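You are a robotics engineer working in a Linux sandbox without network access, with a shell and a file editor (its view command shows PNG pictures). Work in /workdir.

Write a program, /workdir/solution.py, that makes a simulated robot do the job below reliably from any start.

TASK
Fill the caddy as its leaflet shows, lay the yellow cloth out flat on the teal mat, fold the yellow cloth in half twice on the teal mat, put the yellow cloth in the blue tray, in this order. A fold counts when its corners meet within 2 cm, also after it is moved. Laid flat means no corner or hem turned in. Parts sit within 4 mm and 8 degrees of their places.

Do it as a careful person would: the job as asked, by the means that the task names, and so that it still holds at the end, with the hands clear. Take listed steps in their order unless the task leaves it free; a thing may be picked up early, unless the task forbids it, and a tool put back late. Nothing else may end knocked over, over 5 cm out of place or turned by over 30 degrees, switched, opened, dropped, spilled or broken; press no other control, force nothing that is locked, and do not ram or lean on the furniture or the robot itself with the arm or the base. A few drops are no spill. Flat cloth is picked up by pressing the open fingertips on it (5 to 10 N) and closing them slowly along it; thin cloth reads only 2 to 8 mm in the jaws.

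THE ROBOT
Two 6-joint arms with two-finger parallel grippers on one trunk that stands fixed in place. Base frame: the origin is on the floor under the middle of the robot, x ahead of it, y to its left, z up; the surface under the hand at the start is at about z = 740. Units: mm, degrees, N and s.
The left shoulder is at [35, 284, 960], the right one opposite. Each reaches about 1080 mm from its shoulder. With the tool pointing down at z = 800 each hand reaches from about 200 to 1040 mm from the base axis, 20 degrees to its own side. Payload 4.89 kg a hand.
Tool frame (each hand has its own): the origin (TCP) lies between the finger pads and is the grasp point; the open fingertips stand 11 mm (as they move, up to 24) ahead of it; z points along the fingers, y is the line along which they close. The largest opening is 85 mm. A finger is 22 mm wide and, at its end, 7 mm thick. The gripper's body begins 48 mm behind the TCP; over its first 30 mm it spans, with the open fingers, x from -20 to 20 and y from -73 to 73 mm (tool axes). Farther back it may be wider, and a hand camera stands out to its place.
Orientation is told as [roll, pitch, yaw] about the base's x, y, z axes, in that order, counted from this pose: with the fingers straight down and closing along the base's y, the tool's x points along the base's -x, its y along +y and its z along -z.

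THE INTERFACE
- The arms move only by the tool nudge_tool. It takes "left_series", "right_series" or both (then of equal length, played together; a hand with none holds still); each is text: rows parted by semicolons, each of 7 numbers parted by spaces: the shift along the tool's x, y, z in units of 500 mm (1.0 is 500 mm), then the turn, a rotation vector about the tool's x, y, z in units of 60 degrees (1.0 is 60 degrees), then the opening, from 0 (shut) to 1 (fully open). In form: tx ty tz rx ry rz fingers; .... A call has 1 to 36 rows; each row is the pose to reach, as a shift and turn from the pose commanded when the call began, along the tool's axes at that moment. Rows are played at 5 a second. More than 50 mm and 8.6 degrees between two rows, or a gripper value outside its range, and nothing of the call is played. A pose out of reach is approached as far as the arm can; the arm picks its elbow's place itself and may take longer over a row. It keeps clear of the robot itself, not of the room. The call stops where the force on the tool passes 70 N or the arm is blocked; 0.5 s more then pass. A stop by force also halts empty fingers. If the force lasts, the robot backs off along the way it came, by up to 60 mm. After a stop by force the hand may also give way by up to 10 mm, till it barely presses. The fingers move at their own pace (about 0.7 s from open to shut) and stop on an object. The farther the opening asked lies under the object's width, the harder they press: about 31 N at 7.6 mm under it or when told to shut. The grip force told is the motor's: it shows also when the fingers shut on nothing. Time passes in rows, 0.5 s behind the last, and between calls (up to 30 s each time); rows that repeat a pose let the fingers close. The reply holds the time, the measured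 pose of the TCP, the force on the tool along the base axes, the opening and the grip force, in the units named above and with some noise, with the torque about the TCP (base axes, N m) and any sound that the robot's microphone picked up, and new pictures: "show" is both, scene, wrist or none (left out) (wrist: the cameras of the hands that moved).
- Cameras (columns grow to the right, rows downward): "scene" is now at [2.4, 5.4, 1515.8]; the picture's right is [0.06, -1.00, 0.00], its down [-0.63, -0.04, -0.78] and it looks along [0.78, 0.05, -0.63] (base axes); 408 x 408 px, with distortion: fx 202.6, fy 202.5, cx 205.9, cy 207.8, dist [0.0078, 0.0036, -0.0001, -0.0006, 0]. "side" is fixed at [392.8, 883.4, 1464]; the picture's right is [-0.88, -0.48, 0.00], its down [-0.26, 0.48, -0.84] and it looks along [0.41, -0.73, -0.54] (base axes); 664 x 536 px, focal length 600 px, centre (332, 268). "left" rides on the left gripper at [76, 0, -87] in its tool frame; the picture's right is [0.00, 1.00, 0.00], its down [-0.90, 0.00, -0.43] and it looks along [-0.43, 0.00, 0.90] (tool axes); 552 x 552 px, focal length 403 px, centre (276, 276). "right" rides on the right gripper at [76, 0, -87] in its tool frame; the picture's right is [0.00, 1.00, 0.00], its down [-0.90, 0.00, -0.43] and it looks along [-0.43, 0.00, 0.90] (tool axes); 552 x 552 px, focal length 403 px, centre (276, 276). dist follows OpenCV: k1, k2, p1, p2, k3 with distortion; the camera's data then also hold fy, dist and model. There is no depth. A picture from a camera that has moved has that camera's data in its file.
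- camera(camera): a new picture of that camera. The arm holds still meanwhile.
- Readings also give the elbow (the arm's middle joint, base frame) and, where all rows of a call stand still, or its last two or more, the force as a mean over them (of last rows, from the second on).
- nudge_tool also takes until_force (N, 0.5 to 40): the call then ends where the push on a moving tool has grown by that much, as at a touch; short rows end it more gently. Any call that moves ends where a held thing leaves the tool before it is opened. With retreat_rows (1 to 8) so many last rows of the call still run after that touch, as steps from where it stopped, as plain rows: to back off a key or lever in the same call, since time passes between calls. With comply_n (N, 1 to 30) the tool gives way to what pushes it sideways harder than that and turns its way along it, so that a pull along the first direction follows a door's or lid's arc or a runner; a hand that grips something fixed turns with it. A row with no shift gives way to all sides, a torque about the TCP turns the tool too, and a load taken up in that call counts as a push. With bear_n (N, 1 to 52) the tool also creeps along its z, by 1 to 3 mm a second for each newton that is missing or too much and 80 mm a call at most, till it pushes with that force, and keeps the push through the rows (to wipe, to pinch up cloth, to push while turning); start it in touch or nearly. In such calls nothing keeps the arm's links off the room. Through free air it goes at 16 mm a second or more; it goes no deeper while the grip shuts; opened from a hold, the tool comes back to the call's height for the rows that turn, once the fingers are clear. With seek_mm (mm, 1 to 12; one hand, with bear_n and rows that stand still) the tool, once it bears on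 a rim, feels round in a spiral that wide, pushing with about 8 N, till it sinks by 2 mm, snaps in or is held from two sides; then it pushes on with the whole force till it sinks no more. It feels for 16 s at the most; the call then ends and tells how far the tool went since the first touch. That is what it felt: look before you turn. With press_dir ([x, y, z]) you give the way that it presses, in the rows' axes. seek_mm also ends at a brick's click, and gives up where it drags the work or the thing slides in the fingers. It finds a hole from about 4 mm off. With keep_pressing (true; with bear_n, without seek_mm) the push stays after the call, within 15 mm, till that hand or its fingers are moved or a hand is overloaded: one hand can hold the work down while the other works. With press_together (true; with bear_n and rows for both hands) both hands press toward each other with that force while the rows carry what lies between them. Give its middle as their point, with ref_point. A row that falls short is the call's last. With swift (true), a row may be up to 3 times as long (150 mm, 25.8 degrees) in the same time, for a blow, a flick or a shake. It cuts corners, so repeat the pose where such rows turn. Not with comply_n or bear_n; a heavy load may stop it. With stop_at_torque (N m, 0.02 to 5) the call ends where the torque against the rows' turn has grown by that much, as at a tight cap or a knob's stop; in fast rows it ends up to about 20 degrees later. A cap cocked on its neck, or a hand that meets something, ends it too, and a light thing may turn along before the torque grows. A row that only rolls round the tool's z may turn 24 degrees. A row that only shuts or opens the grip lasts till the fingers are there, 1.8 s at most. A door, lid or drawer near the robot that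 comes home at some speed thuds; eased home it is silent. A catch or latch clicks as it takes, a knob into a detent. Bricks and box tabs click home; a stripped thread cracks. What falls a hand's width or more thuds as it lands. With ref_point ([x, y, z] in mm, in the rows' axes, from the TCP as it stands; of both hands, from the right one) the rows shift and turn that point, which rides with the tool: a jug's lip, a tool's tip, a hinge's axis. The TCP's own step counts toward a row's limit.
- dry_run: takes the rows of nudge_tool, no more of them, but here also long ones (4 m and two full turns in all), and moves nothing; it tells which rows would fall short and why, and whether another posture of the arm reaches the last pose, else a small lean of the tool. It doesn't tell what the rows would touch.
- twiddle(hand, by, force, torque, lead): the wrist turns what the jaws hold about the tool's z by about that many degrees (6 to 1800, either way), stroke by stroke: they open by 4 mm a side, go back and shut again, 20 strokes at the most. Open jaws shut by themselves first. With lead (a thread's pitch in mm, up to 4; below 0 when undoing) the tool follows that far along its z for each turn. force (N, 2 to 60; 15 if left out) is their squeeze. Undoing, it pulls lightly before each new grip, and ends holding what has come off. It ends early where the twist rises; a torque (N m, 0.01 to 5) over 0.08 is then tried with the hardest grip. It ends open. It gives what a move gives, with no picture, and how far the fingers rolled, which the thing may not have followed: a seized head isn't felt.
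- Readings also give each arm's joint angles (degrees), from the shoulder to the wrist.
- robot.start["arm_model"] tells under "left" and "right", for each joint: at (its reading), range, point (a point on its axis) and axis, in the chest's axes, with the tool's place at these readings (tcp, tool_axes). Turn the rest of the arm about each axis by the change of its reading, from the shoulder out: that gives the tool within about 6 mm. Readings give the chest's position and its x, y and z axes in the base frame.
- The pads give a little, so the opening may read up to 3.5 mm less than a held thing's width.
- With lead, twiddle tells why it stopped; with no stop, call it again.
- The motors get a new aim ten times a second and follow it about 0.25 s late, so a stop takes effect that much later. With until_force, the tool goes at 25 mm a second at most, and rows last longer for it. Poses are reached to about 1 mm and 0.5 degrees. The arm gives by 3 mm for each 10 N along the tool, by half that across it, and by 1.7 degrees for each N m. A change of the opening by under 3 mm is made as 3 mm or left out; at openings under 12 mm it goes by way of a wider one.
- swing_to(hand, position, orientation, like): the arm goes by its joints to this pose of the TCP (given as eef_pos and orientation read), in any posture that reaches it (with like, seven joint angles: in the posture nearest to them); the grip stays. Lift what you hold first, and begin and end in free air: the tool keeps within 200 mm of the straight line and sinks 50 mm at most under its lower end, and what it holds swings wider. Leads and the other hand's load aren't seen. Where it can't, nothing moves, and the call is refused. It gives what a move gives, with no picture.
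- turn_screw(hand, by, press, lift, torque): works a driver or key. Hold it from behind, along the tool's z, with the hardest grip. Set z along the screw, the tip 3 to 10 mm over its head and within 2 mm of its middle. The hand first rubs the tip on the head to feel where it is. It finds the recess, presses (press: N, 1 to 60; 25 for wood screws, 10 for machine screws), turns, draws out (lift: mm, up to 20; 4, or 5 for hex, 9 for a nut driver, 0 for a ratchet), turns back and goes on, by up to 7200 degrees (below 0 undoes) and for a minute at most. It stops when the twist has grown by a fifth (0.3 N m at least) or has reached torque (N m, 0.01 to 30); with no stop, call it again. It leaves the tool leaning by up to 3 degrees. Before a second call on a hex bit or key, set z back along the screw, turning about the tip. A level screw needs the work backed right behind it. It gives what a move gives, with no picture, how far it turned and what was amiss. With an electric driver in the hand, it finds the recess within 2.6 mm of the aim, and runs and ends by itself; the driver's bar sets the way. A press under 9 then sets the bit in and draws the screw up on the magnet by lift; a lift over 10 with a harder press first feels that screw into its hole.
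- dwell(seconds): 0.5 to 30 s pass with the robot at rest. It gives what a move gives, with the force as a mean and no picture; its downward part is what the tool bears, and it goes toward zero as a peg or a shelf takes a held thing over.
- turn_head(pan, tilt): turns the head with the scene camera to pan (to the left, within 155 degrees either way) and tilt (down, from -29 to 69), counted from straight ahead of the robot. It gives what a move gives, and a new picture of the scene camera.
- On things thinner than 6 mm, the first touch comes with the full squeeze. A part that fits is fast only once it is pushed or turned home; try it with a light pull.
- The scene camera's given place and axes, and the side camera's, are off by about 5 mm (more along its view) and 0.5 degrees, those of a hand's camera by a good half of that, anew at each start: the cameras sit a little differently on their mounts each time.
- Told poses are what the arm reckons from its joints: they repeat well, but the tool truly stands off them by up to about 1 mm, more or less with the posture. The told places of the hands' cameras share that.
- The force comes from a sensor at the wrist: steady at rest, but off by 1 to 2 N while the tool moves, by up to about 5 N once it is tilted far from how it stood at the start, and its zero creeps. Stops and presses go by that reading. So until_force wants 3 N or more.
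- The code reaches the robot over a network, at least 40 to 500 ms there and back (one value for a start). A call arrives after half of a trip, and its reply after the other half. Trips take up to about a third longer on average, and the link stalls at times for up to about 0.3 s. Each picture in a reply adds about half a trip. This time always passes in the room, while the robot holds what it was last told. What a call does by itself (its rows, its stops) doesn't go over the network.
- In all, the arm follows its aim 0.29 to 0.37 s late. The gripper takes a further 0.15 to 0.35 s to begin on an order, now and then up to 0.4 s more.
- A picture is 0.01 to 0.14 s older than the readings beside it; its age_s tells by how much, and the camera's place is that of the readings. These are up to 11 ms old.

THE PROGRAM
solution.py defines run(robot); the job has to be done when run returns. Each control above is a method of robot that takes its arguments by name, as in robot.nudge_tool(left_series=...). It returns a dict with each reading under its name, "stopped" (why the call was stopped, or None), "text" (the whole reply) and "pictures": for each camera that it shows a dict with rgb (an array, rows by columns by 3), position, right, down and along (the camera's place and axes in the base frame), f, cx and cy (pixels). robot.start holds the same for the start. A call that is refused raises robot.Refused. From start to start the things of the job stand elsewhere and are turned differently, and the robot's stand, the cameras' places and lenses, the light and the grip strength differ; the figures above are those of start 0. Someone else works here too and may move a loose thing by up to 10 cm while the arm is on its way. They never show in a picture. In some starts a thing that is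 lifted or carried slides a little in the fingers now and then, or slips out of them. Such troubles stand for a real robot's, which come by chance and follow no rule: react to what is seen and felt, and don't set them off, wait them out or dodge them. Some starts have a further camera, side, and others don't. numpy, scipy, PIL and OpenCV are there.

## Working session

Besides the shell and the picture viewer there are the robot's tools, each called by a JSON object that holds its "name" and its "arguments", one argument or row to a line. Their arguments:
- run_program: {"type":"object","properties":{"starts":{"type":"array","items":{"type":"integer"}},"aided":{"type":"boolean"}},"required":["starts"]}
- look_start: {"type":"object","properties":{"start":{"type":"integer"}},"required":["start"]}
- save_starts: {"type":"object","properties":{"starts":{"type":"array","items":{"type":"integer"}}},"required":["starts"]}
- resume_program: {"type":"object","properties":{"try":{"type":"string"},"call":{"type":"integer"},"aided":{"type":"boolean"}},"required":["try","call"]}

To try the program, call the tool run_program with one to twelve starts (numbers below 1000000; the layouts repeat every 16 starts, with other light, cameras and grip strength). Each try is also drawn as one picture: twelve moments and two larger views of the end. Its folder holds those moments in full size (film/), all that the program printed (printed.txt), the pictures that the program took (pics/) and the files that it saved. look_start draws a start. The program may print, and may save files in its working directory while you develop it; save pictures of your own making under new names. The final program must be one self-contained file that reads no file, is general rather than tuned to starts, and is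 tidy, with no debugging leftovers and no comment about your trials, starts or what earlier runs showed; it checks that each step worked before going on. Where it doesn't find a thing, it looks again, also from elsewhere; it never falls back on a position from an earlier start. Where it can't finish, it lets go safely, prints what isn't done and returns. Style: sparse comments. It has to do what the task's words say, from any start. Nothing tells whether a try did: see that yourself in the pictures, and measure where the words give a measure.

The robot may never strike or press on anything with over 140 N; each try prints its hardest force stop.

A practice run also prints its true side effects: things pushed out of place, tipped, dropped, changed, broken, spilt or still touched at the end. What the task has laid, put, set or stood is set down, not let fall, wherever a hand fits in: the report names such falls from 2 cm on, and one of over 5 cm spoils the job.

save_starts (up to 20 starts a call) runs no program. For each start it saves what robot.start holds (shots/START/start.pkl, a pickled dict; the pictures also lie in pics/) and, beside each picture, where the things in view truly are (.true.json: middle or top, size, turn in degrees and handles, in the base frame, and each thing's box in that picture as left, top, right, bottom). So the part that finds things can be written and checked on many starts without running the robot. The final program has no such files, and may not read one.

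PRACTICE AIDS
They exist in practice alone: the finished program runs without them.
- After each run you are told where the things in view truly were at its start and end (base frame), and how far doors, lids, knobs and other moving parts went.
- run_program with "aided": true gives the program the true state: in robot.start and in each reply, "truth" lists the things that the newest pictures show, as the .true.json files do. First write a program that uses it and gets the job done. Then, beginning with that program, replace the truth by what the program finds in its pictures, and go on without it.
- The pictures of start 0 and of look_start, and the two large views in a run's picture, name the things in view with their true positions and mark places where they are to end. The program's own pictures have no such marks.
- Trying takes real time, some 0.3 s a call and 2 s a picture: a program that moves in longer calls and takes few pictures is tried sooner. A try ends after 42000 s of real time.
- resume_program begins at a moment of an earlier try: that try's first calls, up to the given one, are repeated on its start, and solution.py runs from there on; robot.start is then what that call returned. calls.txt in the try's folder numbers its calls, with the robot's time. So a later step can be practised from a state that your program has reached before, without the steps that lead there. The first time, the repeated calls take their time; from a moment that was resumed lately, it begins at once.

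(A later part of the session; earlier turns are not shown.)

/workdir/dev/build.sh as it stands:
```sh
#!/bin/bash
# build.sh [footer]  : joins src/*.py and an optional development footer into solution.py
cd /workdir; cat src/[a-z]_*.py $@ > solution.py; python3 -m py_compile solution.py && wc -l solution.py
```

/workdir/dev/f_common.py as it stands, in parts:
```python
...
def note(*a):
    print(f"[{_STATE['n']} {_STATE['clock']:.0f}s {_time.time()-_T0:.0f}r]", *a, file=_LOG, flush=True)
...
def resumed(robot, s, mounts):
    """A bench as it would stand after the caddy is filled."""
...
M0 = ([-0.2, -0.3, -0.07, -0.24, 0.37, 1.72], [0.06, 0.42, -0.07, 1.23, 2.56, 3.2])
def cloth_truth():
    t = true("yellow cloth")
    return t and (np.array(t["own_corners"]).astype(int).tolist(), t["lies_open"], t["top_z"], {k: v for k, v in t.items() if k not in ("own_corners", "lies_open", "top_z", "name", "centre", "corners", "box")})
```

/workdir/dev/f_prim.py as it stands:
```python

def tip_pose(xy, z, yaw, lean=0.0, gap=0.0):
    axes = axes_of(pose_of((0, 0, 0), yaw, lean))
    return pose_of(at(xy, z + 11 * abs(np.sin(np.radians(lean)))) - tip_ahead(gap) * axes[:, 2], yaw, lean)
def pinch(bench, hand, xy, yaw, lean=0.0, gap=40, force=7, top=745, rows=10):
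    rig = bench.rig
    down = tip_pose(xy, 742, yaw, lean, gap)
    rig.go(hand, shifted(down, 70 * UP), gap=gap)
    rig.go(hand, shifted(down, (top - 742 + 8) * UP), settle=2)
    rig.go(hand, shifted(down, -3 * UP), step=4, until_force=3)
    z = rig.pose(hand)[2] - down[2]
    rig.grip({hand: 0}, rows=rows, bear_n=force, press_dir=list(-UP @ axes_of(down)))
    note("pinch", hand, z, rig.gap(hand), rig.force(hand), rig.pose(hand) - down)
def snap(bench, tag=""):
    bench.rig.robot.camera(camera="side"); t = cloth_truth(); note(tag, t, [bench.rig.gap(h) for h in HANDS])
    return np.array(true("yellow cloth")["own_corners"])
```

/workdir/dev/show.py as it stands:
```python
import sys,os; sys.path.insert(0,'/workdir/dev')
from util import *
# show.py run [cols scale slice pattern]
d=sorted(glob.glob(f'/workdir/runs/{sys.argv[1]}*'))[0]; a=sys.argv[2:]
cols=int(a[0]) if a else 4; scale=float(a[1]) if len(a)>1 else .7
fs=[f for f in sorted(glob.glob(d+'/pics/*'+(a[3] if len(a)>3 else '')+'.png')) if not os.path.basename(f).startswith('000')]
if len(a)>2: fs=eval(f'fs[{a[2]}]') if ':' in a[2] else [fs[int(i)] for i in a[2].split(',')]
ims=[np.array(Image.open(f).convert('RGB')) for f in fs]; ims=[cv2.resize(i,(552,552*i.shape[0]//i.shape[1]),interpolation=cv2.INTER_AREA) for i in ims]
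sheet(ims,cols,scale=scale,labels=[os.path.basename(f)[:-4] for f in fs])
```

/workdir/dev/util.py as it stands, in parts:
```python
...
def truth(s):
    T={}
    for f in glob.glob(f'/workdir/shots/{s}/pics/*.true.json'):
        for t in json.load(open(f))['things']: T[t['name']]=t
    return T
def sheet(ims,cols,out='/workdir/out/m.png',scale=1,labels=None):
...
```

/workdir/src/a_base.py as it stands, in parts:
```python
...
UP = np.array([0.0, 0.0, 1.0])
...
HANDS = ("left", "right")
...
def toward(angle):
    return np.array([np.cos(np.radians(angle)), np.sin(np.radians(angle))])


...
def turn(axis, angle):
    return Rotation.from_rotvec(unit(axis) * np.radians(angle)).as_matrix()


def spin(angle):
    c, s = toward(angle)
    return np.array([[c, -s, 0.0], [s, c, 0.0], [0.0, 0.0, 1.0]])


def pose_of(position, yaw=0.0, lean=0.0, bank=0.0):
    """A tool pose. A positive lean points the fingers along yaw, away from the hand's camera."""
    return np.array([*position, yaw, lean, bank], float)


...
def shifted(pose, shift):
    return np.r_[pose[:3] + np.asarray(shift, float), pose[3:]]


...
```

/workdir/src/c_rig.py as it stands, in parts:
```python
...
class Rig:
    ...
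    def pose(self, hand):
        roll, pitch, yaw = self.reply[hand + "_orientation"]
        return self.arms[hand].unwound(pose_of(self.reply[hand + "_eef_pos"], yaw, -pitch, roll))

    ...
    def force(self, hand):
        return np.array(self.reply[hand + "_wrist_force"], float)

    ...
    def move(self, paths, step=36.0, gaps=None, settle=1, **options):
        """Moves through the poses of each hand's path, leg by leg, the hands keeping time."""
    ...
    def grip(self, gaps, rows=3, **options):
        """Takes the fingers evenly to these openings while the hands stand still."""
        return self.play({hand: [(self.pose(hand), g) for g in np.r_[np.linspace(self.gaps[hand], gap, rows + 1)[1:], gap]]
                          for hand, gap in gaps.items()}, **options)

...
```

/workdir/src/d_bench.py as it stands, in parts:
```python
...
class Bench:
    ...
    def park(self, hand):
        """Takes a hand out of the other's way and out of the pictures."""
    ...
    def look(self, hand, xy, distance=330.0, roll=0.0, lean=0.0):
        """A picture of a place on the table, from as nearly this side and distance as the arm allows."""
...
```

View /workdir/out/m.png

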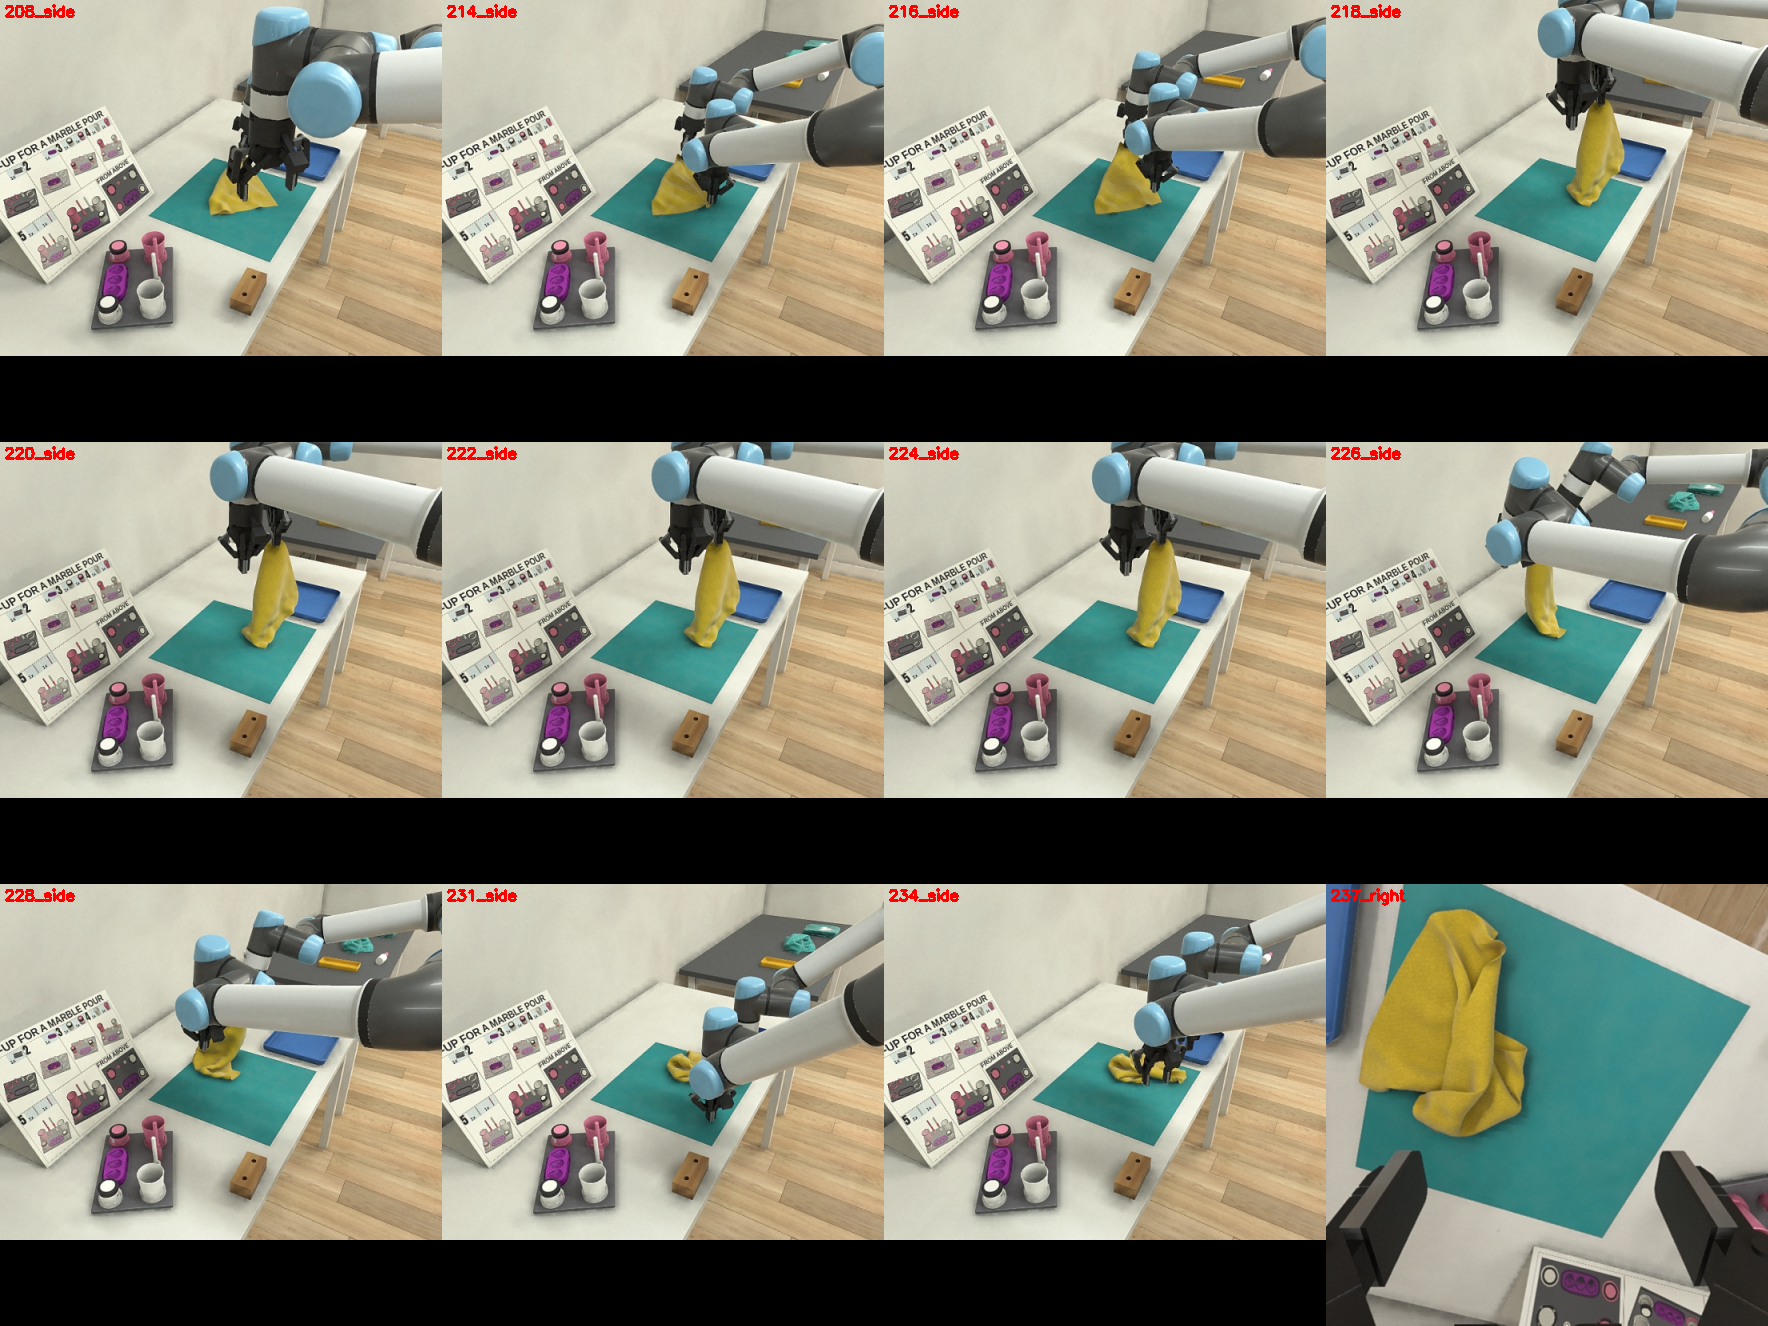

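```bash
cd /workdir && ls -la --time-style=full-iso runs/004_*/ | grep -E "log.txt|solution|calls|film.png|:$"; tail -2 runs/004_*/log.txt | cut -c1-150; python3 - <<'E'
import json
for l in open('/workdir/runs/008_start0/truth.jsonl'):
    r=json.loads(l)
    if r['n'] in (4,5,7): print(r['n'],r['opts'],r['stopped'],r['say'],r['left_gripper_force'])
E
cat runs/008_start0/calls.txt | tail -30 | tr '\n' ';'; ps aux --sort=-%cpu | head -5; free -g
```

```text
runs/004_start0/:
-rw-r--r--  1 agent agent    898 1970-01-01 00:00:00.000000000 +0000 calls.txt
-rw-r--r--  1 agent agent 973370 1970-01-01 00:00:00.000000000 +0000 film.png
-rw-r--r--  1 agent agent  11470 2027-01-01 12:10:09.369033532 +0000 solution.py
runs/004_start11/:
-rw-r--r--  1 agent agent    780 1970-01-01 00:00:00.000000000 +0000 calls.txt
-rw-r--r--  1 agent agent 918898 1970-01-01 00:00:00.000000000 +0000 film.png
-rw-r--r--  1 agent agent  11470 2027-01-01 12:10:10.105917969 +0000 solution.py
runs/004_start6/:
-rw-r--r--  1 agent agent    877 1970-01-01 00:00:00.000000000 +0000 calls.txt
-rw-r--r--  1 agent agent 972578 1970-01-01 00:00:00.000000000 +0000 film.png
-rw-r--r--  1 agent agent  11470 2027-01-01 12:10:10.376335132 +0000 solution.py
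4 {'until_force': 3} stopped in row 5 (left hand): the force on the tool changed by as much as was asked; the commanded pose now lies on the row's line, as far along as the tool got ["stopped in row 5 (left hand): the force on the tool changed by as much as was asked; the commanded pose now lies on the row's line, as far along as the tool got"] 0.2
5 {'bear_n': 7, 'press_dir': [0.0, 0.0, 0.9999999999999999]} None [] 30.9
7 {} stopped in row 3 (left hand): the held thing left the tool; the commanded pose is now the measured one ['stopped in row 3 (left hand): the held thing left the tool; the commanded pose is now the measured one'] 24.9
167 447.9 s camera;168 450.4 s nudge_tool;169 450.8 s camera;170 454.5 s nudge_tool;171 456.1 s nudge_tool;172 457.9 s nudge_tool;173 463.5 s nudge_tool;174 463.7 s camera;175 465.1 s nudge_tool;176 465.2 s camera;177 472.7 s nudge_tool;178 472.9 s camera;179 475.0 s nudge_tool;180 475.1 s camera;181 477.1 s nudge_tool;182 477.2 s camera;183 479.1 s nudge_tool;184 479.3 s camera;185 483.2 s nudge_tool;186 483.4 s camera;187 486.5 s nudge_tool;188 486.7 s camera;189 491.8 s nudge_tool;190 491.9 s camera;191 495.3 s nudge_tool;192 498.1 s nudge_tool;193 498.3 s camera;194 501.6 s nudge_tool;195 503.9 s nudge_tool;196 504.0 s camera;USER       PID %CPU %MEM    VSZ   RSS TTY      STAT START   TIME COMMAND
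root         1  0.1  0.3  64844 13060 ?        S<Ll 11:28   0:16 /process_api --firecracker-init --addr 0.0.0.0:2024 --max-ws-buffer-size 32768 --block-local-connections --log-vsock-port 5002 --control-vsock-port 5001 --listen-vsock-port 2024 --tcp-readiness-only --auth-required
root      1001  0.0  0.0      0     0 ?        I    12:02   0:00 [kworker/1:1-events]
root       744  0.0  0.0      0     0 ?        I    11:33   0:00 [kworker/0:0-cgroup_pidlist_destroy]
               total        used        free      shared  buff/cache   available
Mem:               3           0           3           0           0           3
Swap:              0           0           0tail: cannot open 'runs/004_*/log.txt' for reading: No such file or directory
```

```bash
cd /workdir && python3 - <<'E'
import sys; sys.path.insert(0,'dev')
from util import *
a=np.array(Image.open('runs/008_start0/pics/214_side.png').convert('RGB'))[200:360,290:470]
b=np.array(Image.open('runs/008_start0/pics/216_side.png').convert('RGB'))[200:360,290:470]
c=np.array(Image.open('runs/008_start0/pics/237_right.png').convert('RGB'))[10:330,0:240]
sheet([cv2.resize(a,None,fx=4,fy=4,interpolation=cv2.INTER_CUBIC),cv2.resize(b,None,fx=4,fy=4,interpolation=cv2.INTER_CUBIC),cv2.resize(c,None,fx=2,fy=2,interpolation=cv2.INTER_CUBIC)],3,scale=.8)
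E
grep -n "def pinch" -A16 runs/006_start0/solution.py | cut -c1-200; grep -n "^def run" -A30 runs/006_start0/solution.py | cut -c1-220; cut -c1-200 runs/006_start0/log.txt
```

```text
983:def pinch(rig, hand, xy, z, yaw, lean=0, gap=40, force=7, rows=10):
984-    A = axes_of(pose_of((0,0,0), yaw, lean))
985-    low = tip_ahead(gap)
986-    p = pose_of(at(xy, z + 11*abs(np.sin(np.radians(lean)))) - low*A[:,2], yaw, lean)
987-    rig.go(hand, shifted(p, 40*UP), gap=gap)
988-    rig.go(hand, shifted(p, 8*UP))
989-    s = rig.go(hand, shifted(p, -6*UP), step=2, until_force=3)
990-    note("touch", s and s[:30], (rig.pose(hand)-p)[:3], rig.force(hand)); rig.view(hand)
991-    s = rig.grip({hand: 0}, rows=rows, bear_n=force, press_dir=list(-UP@A))
992-    note("pinch", s, (rig.pose(hand)-p)[:3], rig.force(hand), rig.gap(hand)); rig.view(hand)
993-def run(robot):
994-  try:
995-    bench = resumed(robot, 0, M0); rig = bench.rig
996-    note(robot.start.keys())
997-    bench.look("right", (960,-300), 260)
998-    c = np.array(true("yellow cloth")["own_corners"]); note(cloth_truth())
999-    xy = c[3][:2] + 28*unit((10,-40))
993:def run(robot):
994-  try:
995-    bench = resumed(robot, 0, M0); rig = bench.rig
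996-    note(robot.start.keys())
997-    bench.look("right", (960,-300), 260)
998-    c = np.array(true("yellow cloth")["own_corners"]); note(cloth_truth())
999-    xy = c[3][:2] + 28*unit((10,-40))
1000-    pinch(rig, "right", xy, 740, 10, 10)
1001-    p = rig.pose("right")
1002-    rig.go("right", shifted(p, 30*UP), step=10); rig.view("right"); note(rig.gap("right"))
1003-    rig.go("right", shifted(p, (-20,0,150)), step=20); rig.view("right"); rig.view("side"); note(rig.gap("right"), cloth_truth())
1004-    rig.go("right", pose_of((820,-60,1050), 10, 10), pose_of((760,0,1220), 10, 20), step=20); rig.view("right"); rig.view("side"); rig.view("scene"); note(rig.gap("right"), rig.force("right"), cloth_truth())
1005-    rig.go("left", pose_of((650,330,1000), -70, 45)); rig.view("left");note(cloth_truth())
1006-  except Exception:
1007-        note(_tb.format_exc()); print(_tb.format_exc()[-600:])
[0 0s 370r] dict_keys(['stopped', 'text', 'clock', 'left_eef_pos', 'left_orientation', 'left_wrist_force', 'left_ft_torque', 'left_finger_gap', 'left_gripper_force', 'left_joint angles', 'left_elbow',
[2 343s 373r] ([[910, -360, 743], [994, -433, 750], [1000, -312, 784], [946, -191, 741]], 0.27, 799.0, {})
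[5 348s 381r] touch stopped in row 7 (right hand): [-0.14  0.04  1.04] [ 0.  -0.3  2.1]
[7 354s 400r] pinch None [ 0.66 -0.36  2.44] [-0.3  0.1  7. ] 2.0
[10 356s 407r] 2.0
[13 359s 416r] 2.0 ([[910, -364, 741], [1029, -407, 749], [1016, -372, 761], [936, -212, 886]], 0.25, 909.0, {})
[17 365s 437r] 2.0 [-1.   0.   0.5] ([[706, 40, 957], [786, 27, 833], [772, -21, 971], [772, 8, 1193]], 0.13, 1217.0, {})
[19 370s 453r] ([[706, 36, 956], [780, 30, 833], [776, -27, 971], [773, 7, 1193]], 0.13, 1217.0, {})
```

View /workdir/out/m.png

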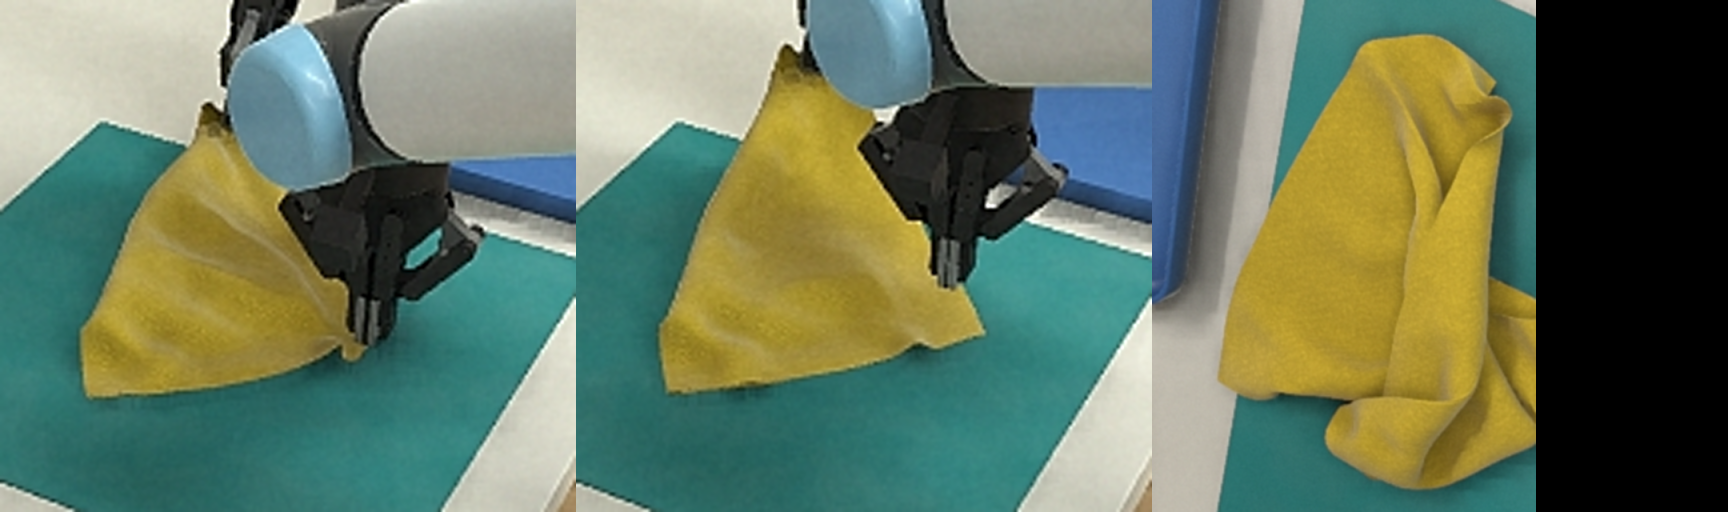

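```bash
cd /workdir && cat > dev/f_x.py <<'E'
def run(robot):
  try:
    bench = resumed(robot, 0, M0); rig = bench.rig; rig.gaps["right"] = 0
    c = snap(bench)
    pinch(bench, "left", c[0,:2] + 36*toward(4), -86, gap=56)
    snap(bench)
    L, R = rig.pose("left"), rig.pose("right")
    s = rig.move({"left": [shifted(L, 120*UP), pose_of((720, 60, 1060), -60)], "right": [shifted(R, 120*UP), pose_of((800, -110, 1060), 40, 10)]}, step=20)
    snap(bench, s)
    if s: return
    for half in (90, 97, 104, 110):
        rig.move({"left": [pose_of((760, half, 1060), -45)], "right": [pose_of((760, -half, 1060), 45)]}, step=10, settle=4)
        snap(bench, half); note(rig.force("left"), rig.force("right"))
        if rig.force("right")[1] - rig.force("left")[1] > 3: break
    half = min(half, 102)
    rig.move({"left": [pose_of((940, half, 1030), -30, 30)], "right": [pose_of((940, -half, 1030), 30, 30)]}, step=20, settle=5)
    snap(bench, "ahead")
    rig.move({"left": [pose_of((870, half, 930), -40, 15)], "right": [pose_of((870, -half, 930), 40, 15)]}, step=15, settle=1)
    snap(bench, "half")
    rig.move({"left": [pose_of((740, half, 800), -45, 0), pose_of((670, half, 771), -45, 0)], "right": [pose_of((740, -half, 800), 45, 0), pose_of((670, -half, 771), 45, 0)]}, step=15, settle=2)
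    snap(bench, "down")
    rig.grip({"left": 45, "right": 45}, rows=6)
    rig.move({h: [shifted(rig.pose(h), 120*UP)] for h in HANDS}, step=15)
    snap(bench, "free")
    bench.park("left"); bench.look("right", (780, 0), 380); note(cloth_truth())
  except Exception:
        note(_tb.format_exc()); print(_tb.format_exc()[-600:])
E
dev/build.sh dev/f_common.py dev/f_prim.py dev/f_x.py
```

```text
1025 solution.py
```

{"name": "resume_program", "arguments": {
  "try": "runs/007_start0",
  "call": 168,
  "aided": true
}}

```text
start 0: the program ran to its end; ended at 502 s after 28 calls; force stops 0; side effects: none; picture: runs/009_start0/film.png
truly, at the start (base frame, mm): pouring caddy middle [871.0, 415.0, 762.0], turned 125.0 degrees; three-well mould middle [823.0, -18.0, 750.0], turned 68.0 degrees; pink silicone cup middle [654.0, -118.0, 773.0], turned -98.0 degrees; pink mica pot middle [838.0, 134.0, 762.0], turned 105.0 degrees; pink stirring rod middle [633.0, 283.0, 800.0], turned 4.0 degrees; white silicone cup middle [962.0, 85.0, 773.0], turned 92.0 degrees; white mica pot middle [765.0, 91.0, 762.0], turned -23.0 degrees; white stirring rod middle [629.0, 339.0, 800.0], turned 4.0 degrees; yellow cloth middle [979.0, -329.0, 760.0], its own corners [[910.0, -360.0, 743.0], [994.0, -433.0, 750.0], [1000.0, -312.0, 784.0], [946.0, -191.0, 741.0]], 27% lying open; teal mat top [820.0, 0.0, 742.0], turned -90.0 degrees; pour tray top [730.0, -335.0, 744.0], turned -90.0 degrees; rod block middle [631.0, 311.0, 757.0], turned -86.0 degrees; blue tray middle [730.0, -335.0, 751.0], turned -90.0 degrees
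truly, at the end (base frame, mm): pouring caddy middle [872.0, 413.0, 762.0], turned 125.0 degrees; three-well mould middle [909.0, 440.0, 760.0], turned 125.0 degrees; pink silicone cup middle [882.0, 325.0, 783.0], turned -74.0 degrees; pink mica pot middle [959.0, 369.0, 772.0], turned 103.0 degrees; pink stirring rod middle [844.0, 365.0, 807.0], turned 56.0 degrees; white silicone cup middle [792.0, 454.0, 783.0], turned 78.0 degrees; white mica pot middle [862.0, 511.0, 772.0], turned -18.0 degrees; white stirring rod middle [818.0, 404.0, 807.0], turned 18.0 degrees; yellow cloth middle [777.0, 6.0, 746.0], its own corners [[633.0, 116.0, 743.0], [841.0, 82.0, 743.0], [855.0, -71.0, 743.0], [671.0, -138.0, 764.0]], 79% lying open; teal mat top [820.0, 0.0, 742.0], turned -90.0 degrees; pour tray top [730.0, -335.0, 744.0], turned -90.0 degrees; rod block middle [631.0, 311.0, 757.0], turned -86.0 degrees; blue tray middle [730.0, -335.0, 751.0], turned -90.0 degrees
```

```bash
cd /workdir; cut -c1-300 runs/009_start0/log.txt; python3 dev/show.py 009 4 .8 0:20
```

```text
[1 0s 12r]  ([[701, -38, 743], [796, 58, 743], [794, -11, 748], [904, -189, 762]], 0.45, 781.0, {}) [85.3, 2.0]
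[5 462s 57r] pinch left 1.090264190452558 2.0 [ 0.9 -1.5  7.9] [ 1.39 -0.81  5.19 -0.1  -0.    0.3 ]
[6 462s 58r]  ([[730, -37, 742], [788, 56, 743], [776, -15, 744], [906, -191, 759]], 0.42, 781.0, {}) [2.0, 2.0]
[8 467s 82r] None ([[711, 59, 1021], [676, 66, 790], [819, -140, 799], [803, -100, 1029]], 0.19, 1052.0, {}) [2.0, 2.0]
[10 470s 94r] 90 ([[753, 87, 1026], [714, 99, 796], [758, -114, 795], [759, -84, 1027]], 0.14, 1048.0, {}) [2.0, 2.0]
[10 470s 94r] [-0.1 -0.4 -0.5] [ 0.9 -0.8 -0.5]
[12 472s 105r] 97 ([[752, 93, 1026], [712, 104, 795], [782, -111, 793], [759, -91, 1028]], 0.14, 1053.0, {}) [2.0, 2.0]
[12 472s 105r] [ 0.1 -1.2 -0.3] [-0.1  0.3 -0.6]
[14 474s 116r] 104 ([[752, 100, 1026], [709, 111, 794], [788, -117, 794], [759, -97, 1028]], 0.14, 1059.0, {}) [2.0, 2.0]
[14 474s 116r] [-0.3 -1.3 -0.8] [ 0.1  1.  -0.3]
[16 476s 126r] 110 ([[752, 105, 1025], [711, 116, 793], [780, -122, 792], [758, -103, 1028]], 0.13, 1056.0, {}) [2.0, 2.0]
[16 476s 126r] [-0.4 -4.2 -0.4] [0.1 5.  0.1]
[18 480s 146r] ahead ([[950, 90, 997], [924, 93, 767], [943, -116, 779], [953, -89, 1004]], 0.16, 1033.0, {}) [2.0, 2.0]
[20 483s 160r] half ([[870, 92, 896], [909, 83, 750], [930, -65, 743], [875, -90, 900]], 0.33, 924.0, {}) [2.0, 2.0]
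[22 489s 182r] down ([[660, 94, 743], [841, 82, 743], [853, -73, 743], [667, -94, 743]], 0.69, 773.0, {}) [2.0, 2.0]
[25 496s 201r] free ([[633, 116, 743], [841, 82, 743], [855, -71, 743], [671, -138, 764]], 0.79, 772.0, {}) [44.9, 44.9]
[28 501s 206r] ([[633, 116, 743], [841, 82, 743], [855, -71, 743], [671, -138, 764]], 0.79, 772.0, {})
```

View /workdir/out/m.png

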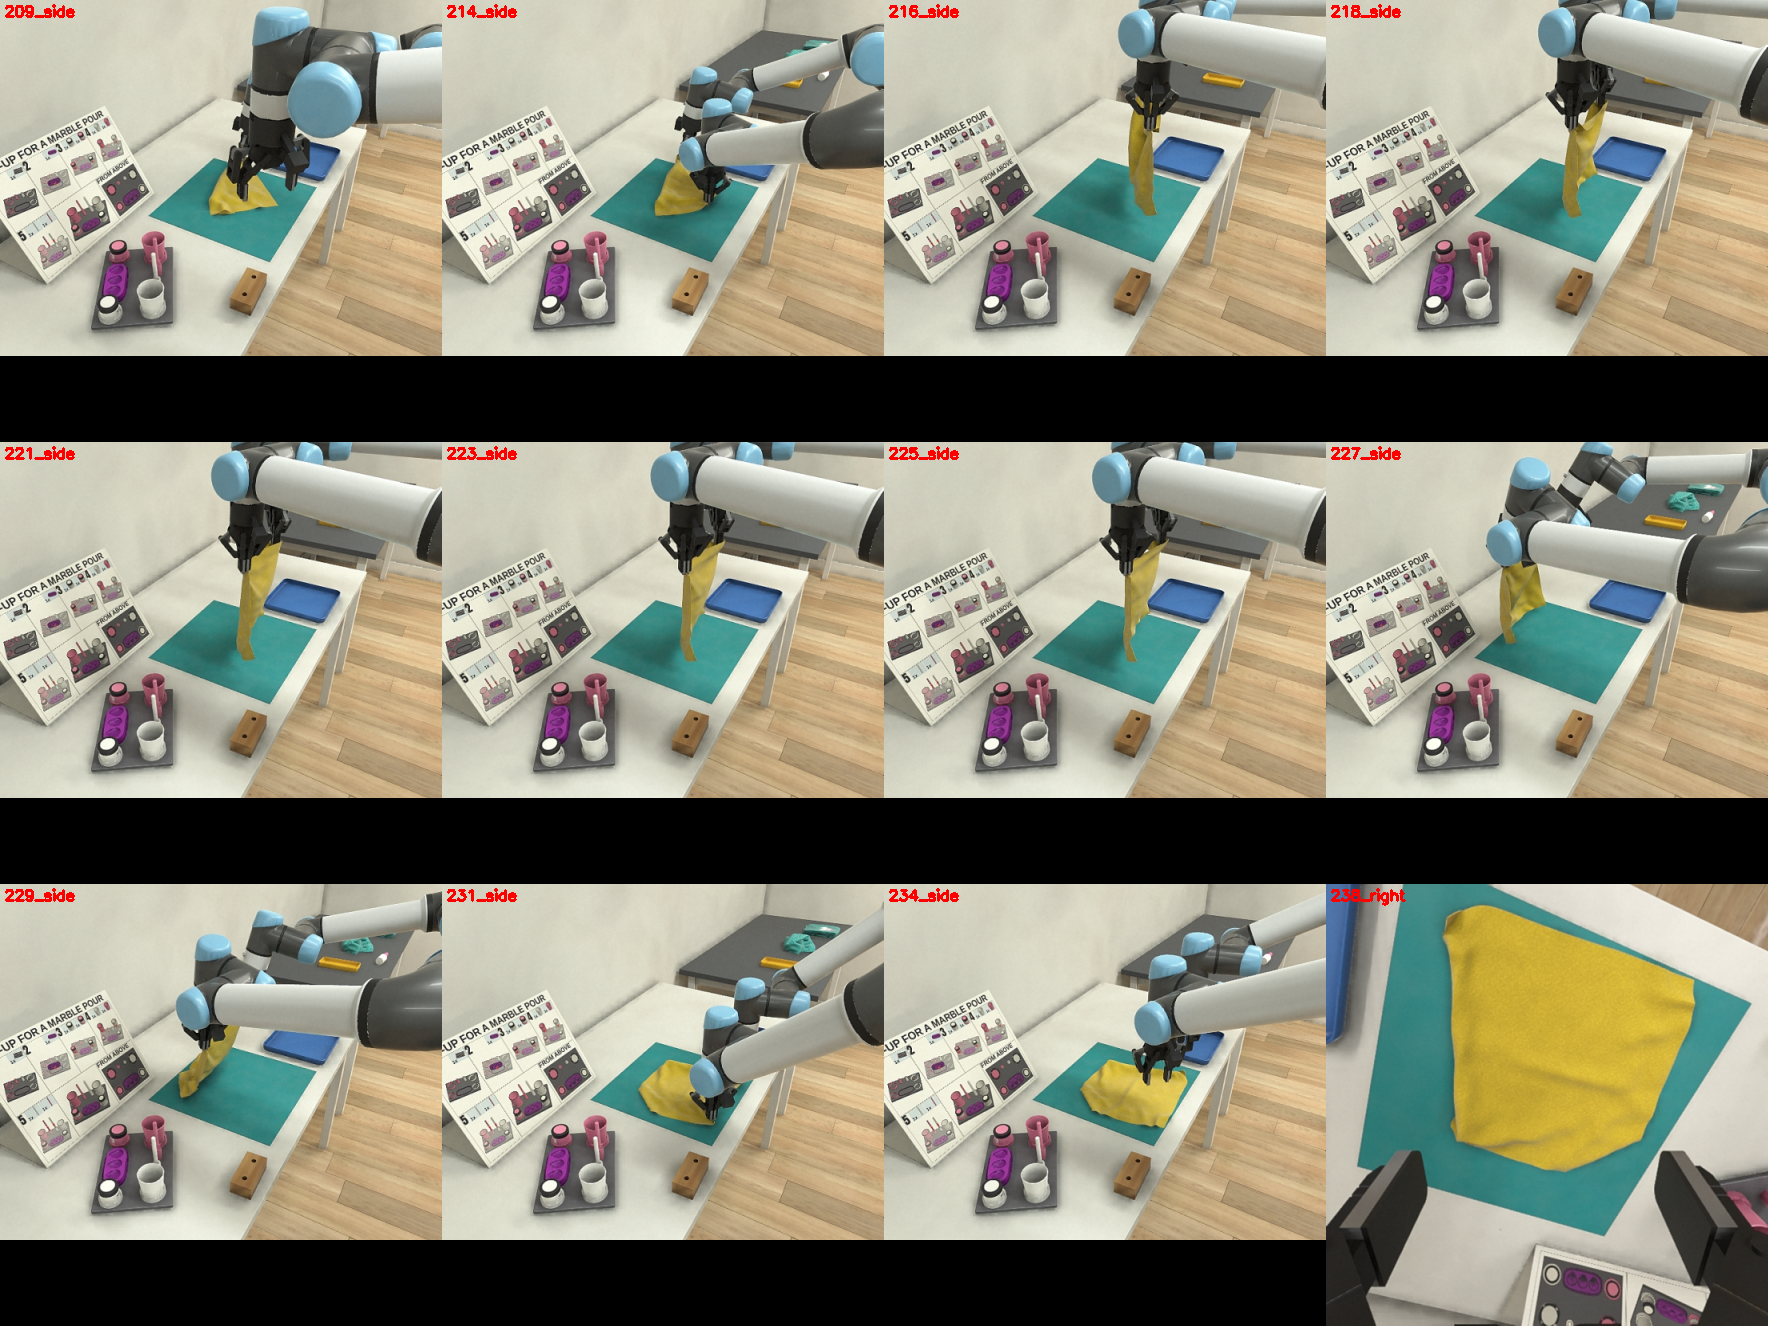

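```bash
cd /workdir && cat > dev/f_x.py <<'E'
def both(rig, x, z, half, inward, lean=0, y=0, **k):
    # inward: angle of the left corner's inward direction; lean along +x
    out = {}
    for h, s in (("left", 1), ("right", -1)):
        yaw = s * (inward - 90)
        R = turn([0, 1, 0], -lean) @ spin(yaw)
        b, p, w = Rotation.from_matrix(R).as_euler("xyz", degrees=True)
        out[h] = pose_of((x, y + s * half, z), w, -p, b)
    return out
def path(rig, ps, **k):
    return rig.move({h: [p[h] for p in ps] for h in HANDS}, **k)
def run(robot):
  try:
    bench = resumed(robot, 0, M0); rig = bench.rig; rig.gaps = {"left": 0, "right": 0}
    for inward in (0, -45):
        path(rig, [both(rig, 780, 1050, 100, inward)], step=15, settle=4)
        snap(bench, inward); note(rig.force("left"), rig.force("right"))
    path(rig, [both(rig, 990, 1025, 102, -45, 40)], step=25, settle=4)
    snap(bench, "ahead")
    path(rig, [both(rig, 880, 965, 102, -45, 25)], step=20, settle=0)
    snap(bench, "graze")
    path(rig, [both(rig, 740, 830, 102, -45, 0), both(rig, 680, 772, 102, -45)], step=20, settle=2)
    snap(bench, "down")
    rig.grip({"left": 56, "right": 56}, rows=6)
    rig.move({h: [shifted(rig.pose(h), 120*UP)] for h in HANDS}, step=20)
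    snap(bench, "free")
    bench.park("left"); bench.look("right", (780, 0), 380); note(cloth_truth())
  except Exception:
        note(_tb.format_exc()); print(_tb.format_exc()[-600:])
E
dev/build.sh dev/f_common.py dev/f_prim.py dev/f_x.py; sed -n 172,178p runs/009_start0/calls.txt
```

```text
1027 solution.py
172 457.9 s nudge_tool
173 461.9 s nudge_tool
174 462.0 s camera
175 466.8 s nudge_tool
176 466.9 s camera
177 469.8 s nudge_tool
178 470.0 s camera
```

{"name": "resume_program", "arguments": {
  "try": "runs/009_start0",
  "call": 177,
  "aided": true
}}

```text
start 0: the program ran to its end; ended at 509 s after 16 calls; force stops 0; side effects: none; picture: runs/010_start0/film.png
truly, at the start (base frame, mm): pouring caddy middle [871.0, 415.0, 762.0], turned 125.0 degrees; three-well mould middle [823.0, -18.0, 750.0], turned 68.0 degrees; pink silicone cup middle [654.0, -118.0, 773.0], turned -98.0 degrees; pink mica pot middle [838.0, 134.0, 762.0], turned 105.0 degrees; pink stirring rod middle [633.0, 283.0, 800.0], turned 4.0 degrees; white silicone cup middle [962.0, 85.0, 773.0], turned 92.0 degrees; white mica pot middle [765.0, 91.0, 762.0], turned -23.0 degrees; white stirring rod middle [629.0, 339.0, 800.0], turned 4.0 degrees; yellow cloth middle [979.0, -329.0, 760.0], its own corners [[910.0, -360.0, 743.0], [994.0, -433.0, 750.0], [1000.0, -312.0, 784.0], [946.0, -191.0, 741.0]], 27% lying open; teal mat top [820.0, 0.0, 742.0], turned -90.0 degrees; pour tray top [730.0, -335.0, 744.0], turned -90.0 degrees; rod block middle [631.0, 311.0, 757.0], turned -86.0 degrees; blue tray middle [730.0, -335.0, 751.0], turned -90.0 degrees
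truly, at the end (base frame, mm): pouring caddy middle [872.0, 413.0, 762.0], turned 125.0 degrees; three-well mould middle [909.0, 440.0, 760.0], turned 125.0 degrees; pink silicone cup middle [882.0, 325.0, 783.0], turned -74.0 degrees; pink mica pot middle [959.0, 369.0, 772.0], turned 103.0 degrees; pink stirring rod middle [844.0, 365.0, 807.0], turned 56.0 degrees; white silicone cup middle [792.0, 454.0, 783.0], turned 78.0 degrees; white mica pot middle [862.0, 511.0, 772.0], turned -18.0 degrees; white stirring rod middle [818.0, 404.0, 807.0], turned 18.0 degrees; yellow cloth middle [763.0, -31.0, 745.0], its own corners [[610.0, 66.0, 741.0], [882.0, 129.0, 743.0], [911.0, -156.0, 743.0], [650.0, -117.0, 743.0]], 83% lying open; teal mat top [820.0, 0.0, 742.0], turned -90.0 degrees; pour tray top [730.0, -335.0, 744.0], turned -90.0 degrees; rod block middle [631.0, 311.0, 757.0], turned -86.0 degrees; blue tray middle [730.0, -335.0, 751.0], turned -90.0 degrees
```

```bash
cd /workdir; cut -c1-300 runs/010_start0/log.txt; python3 dev/show.py 010 4 .8 0:20
```

```text
[2 473s 115r] 0 ([[775, 104, 1013], [755, 133, 783], [787, -120, 789], [775, -97, 1018]], 0.12, 1041.0, {}) [2.0, 2.0]
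[2 473s 115r] [ 0.1 -0.9 -0.6] [-0.4  0.5 -0.2]
[4 476s 131r] -45 ([[782, 104, 1012], [774, 135, 781], [773, -122, 788], [775, -101, 1018]], 0.11, 1040.0, {}) [2.0, 2.0]
[4 476s 131r] [-0.1 -3.8 -0.1] [-0.5  3.8 -0.3]
[6 480s 152r] ahead ([[1015, 106, 996], [997, 130, 769], [1011, -114, 767], [1005, -103, 996]], 0.18, 1021.0, {}) [2.0, 2.0]
[8 482s 164r] graze ([[900, 106, 932], [968, 114, 743], [973, -112, 743], [890, -104, 934]], 0.37, 957.0, {}) [2.0, 2.0]
[10 487s 186r] down ([[675, 109, 743], [922, 139, 743], [912, -150, 743], [676, -102, 744]], 0.79, 769.0, {}) [2.0, 2.0]
[13 499s 229r] free ([[610, 66, 741], [882, 129, 743], [911, -156, 743], [650, -117, 743]], 0.83, 767.0, {}) [55.8, 55.8]
[16 509s 237r] ([[610, 66, 741], [882, 129, 743], [911, -156, 743], [650, -117, 743]], 0.83, 767.0, {})
```

View /workdir/out/m.png

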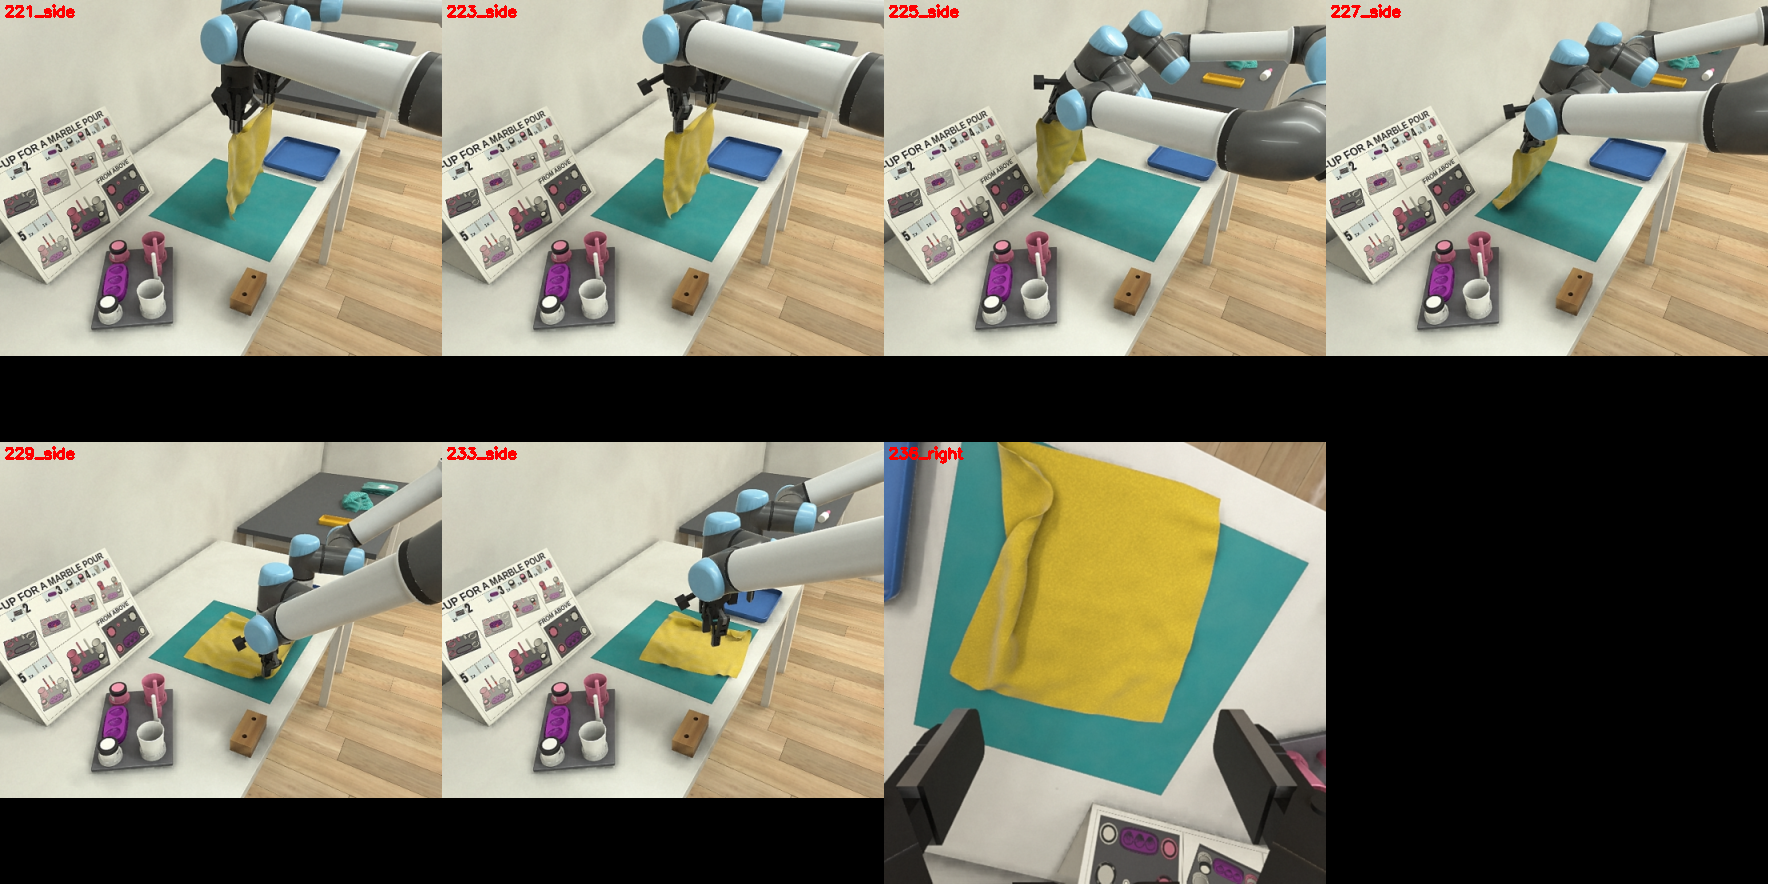

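```bash
cd /workdir && python3 - <<'E'
import json
for l in open('/workdir/runs/010_start0/truth.jsonl'):
    r=json.loads(l)
    if r['name']!='camera': print(r['n'],r['opts'],r['say'],r['left_eef_pos'],r['left_orientation'],r['left_wrist_force'],r['right_eef_pos'],r['right_orientation'],r['right_wrist_force'])
E
tail -17 runs/010_start0/calls.txt | tr '\n' ';'
```

```text
1 {} [] [779.9, 100.3, 1049.9] [0.1, -0.2, -89.7] [0.1, -0.9, -0.6] [780.1, -100.0, 1050.0] [0.0, -0.1, 90.3] [-0.4, 0.5, -0.2]
3 {} [] [780.6, 98.0, 1049.5] [0.1, -0.1, -135.4] [-0.1, -3.8, -0.1] [780.1, -98.9, 1050.1] [0.0, 0.0, 135.2] [-0.5, 3.8, -0.3]
5 {} [] [988.1, 101.0, 1024.5] [30.5, 27.0, -128.0] [-0.4, -6.2, -0.5] [989.0, -100.8, 1024.2] [-30.7, 26.8, 127.5] [-1.7, 7.5, 1.0]
7 {} [] [882.0, 101.0, 965.8] [18.5, 17.2, -131.9] [-0.3, -8.4, -0.1] [881.2, -102.2, 965.3] [-18.2, 17.6, 132.3] [-0.9, 8.1, 0.0]
9 {} [] [679.6, 102.5, 772.2] [0.2, 0.4, -134.8] [0.2, -9.3, 0.2] [680.1, -101.1, 773.1] [-0.3, 0.1, 134.9] [0.9, 9.0, 1.2]
11 {} [] [678.9, 100.6, 773.3] [0.7, -0.1, -135.0] [0.2, -0.1, -0.3] [680.0, -98.8, 773.7] [-0.3, 0.0, 135.1] [-0.4, -0.2, -0.3]
12 {} [] [680.5, 103.5, 891.1] [-0.1, 0.6, -134.5] [0.2, -0.2, -0.7] [680.2, -103.1, 892.4] [0.0, 0.4, 134.6] [0.1, -0.7, -0.3]
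14 {} [] [540.6, 420.0, 1020.6] [-0.1, 0.5, 16.0] [-0.1, 0.0, -0.4] [680.3, -103.1, 892.2] [0.0, 0.4, 134.6] [-0.7, 0.1, -0.8]
15 {} [] [540.6, 419.8, 1020.6] [0.0, 0.5, 16.0] [-0.1, -0.1, -0.4] [733.0, -18.8, 1026.0] [0.1, 0.1, 21.0] [0.4, -0.2, -0.2]
177 469.8 s nudge_tool;178 473.1 s nudge_tool;179 473.2 s camera;180 476.3 s nudge_tool;181 476.5 s camera;182 480.0 s nudge_tool;183 480.1 s camera;184 482.5 s nudge_tool;185 482.6 s camera;186 486.9 s nudge_tool;187 487.1 s camera;188 496.7 s nudge_tool;189 499.2 s nudge_tool;190 499.3 s camera;191 504.6 s nudge_tool;192 509.1 s nudge_tool;193 509.3 s camera;
```

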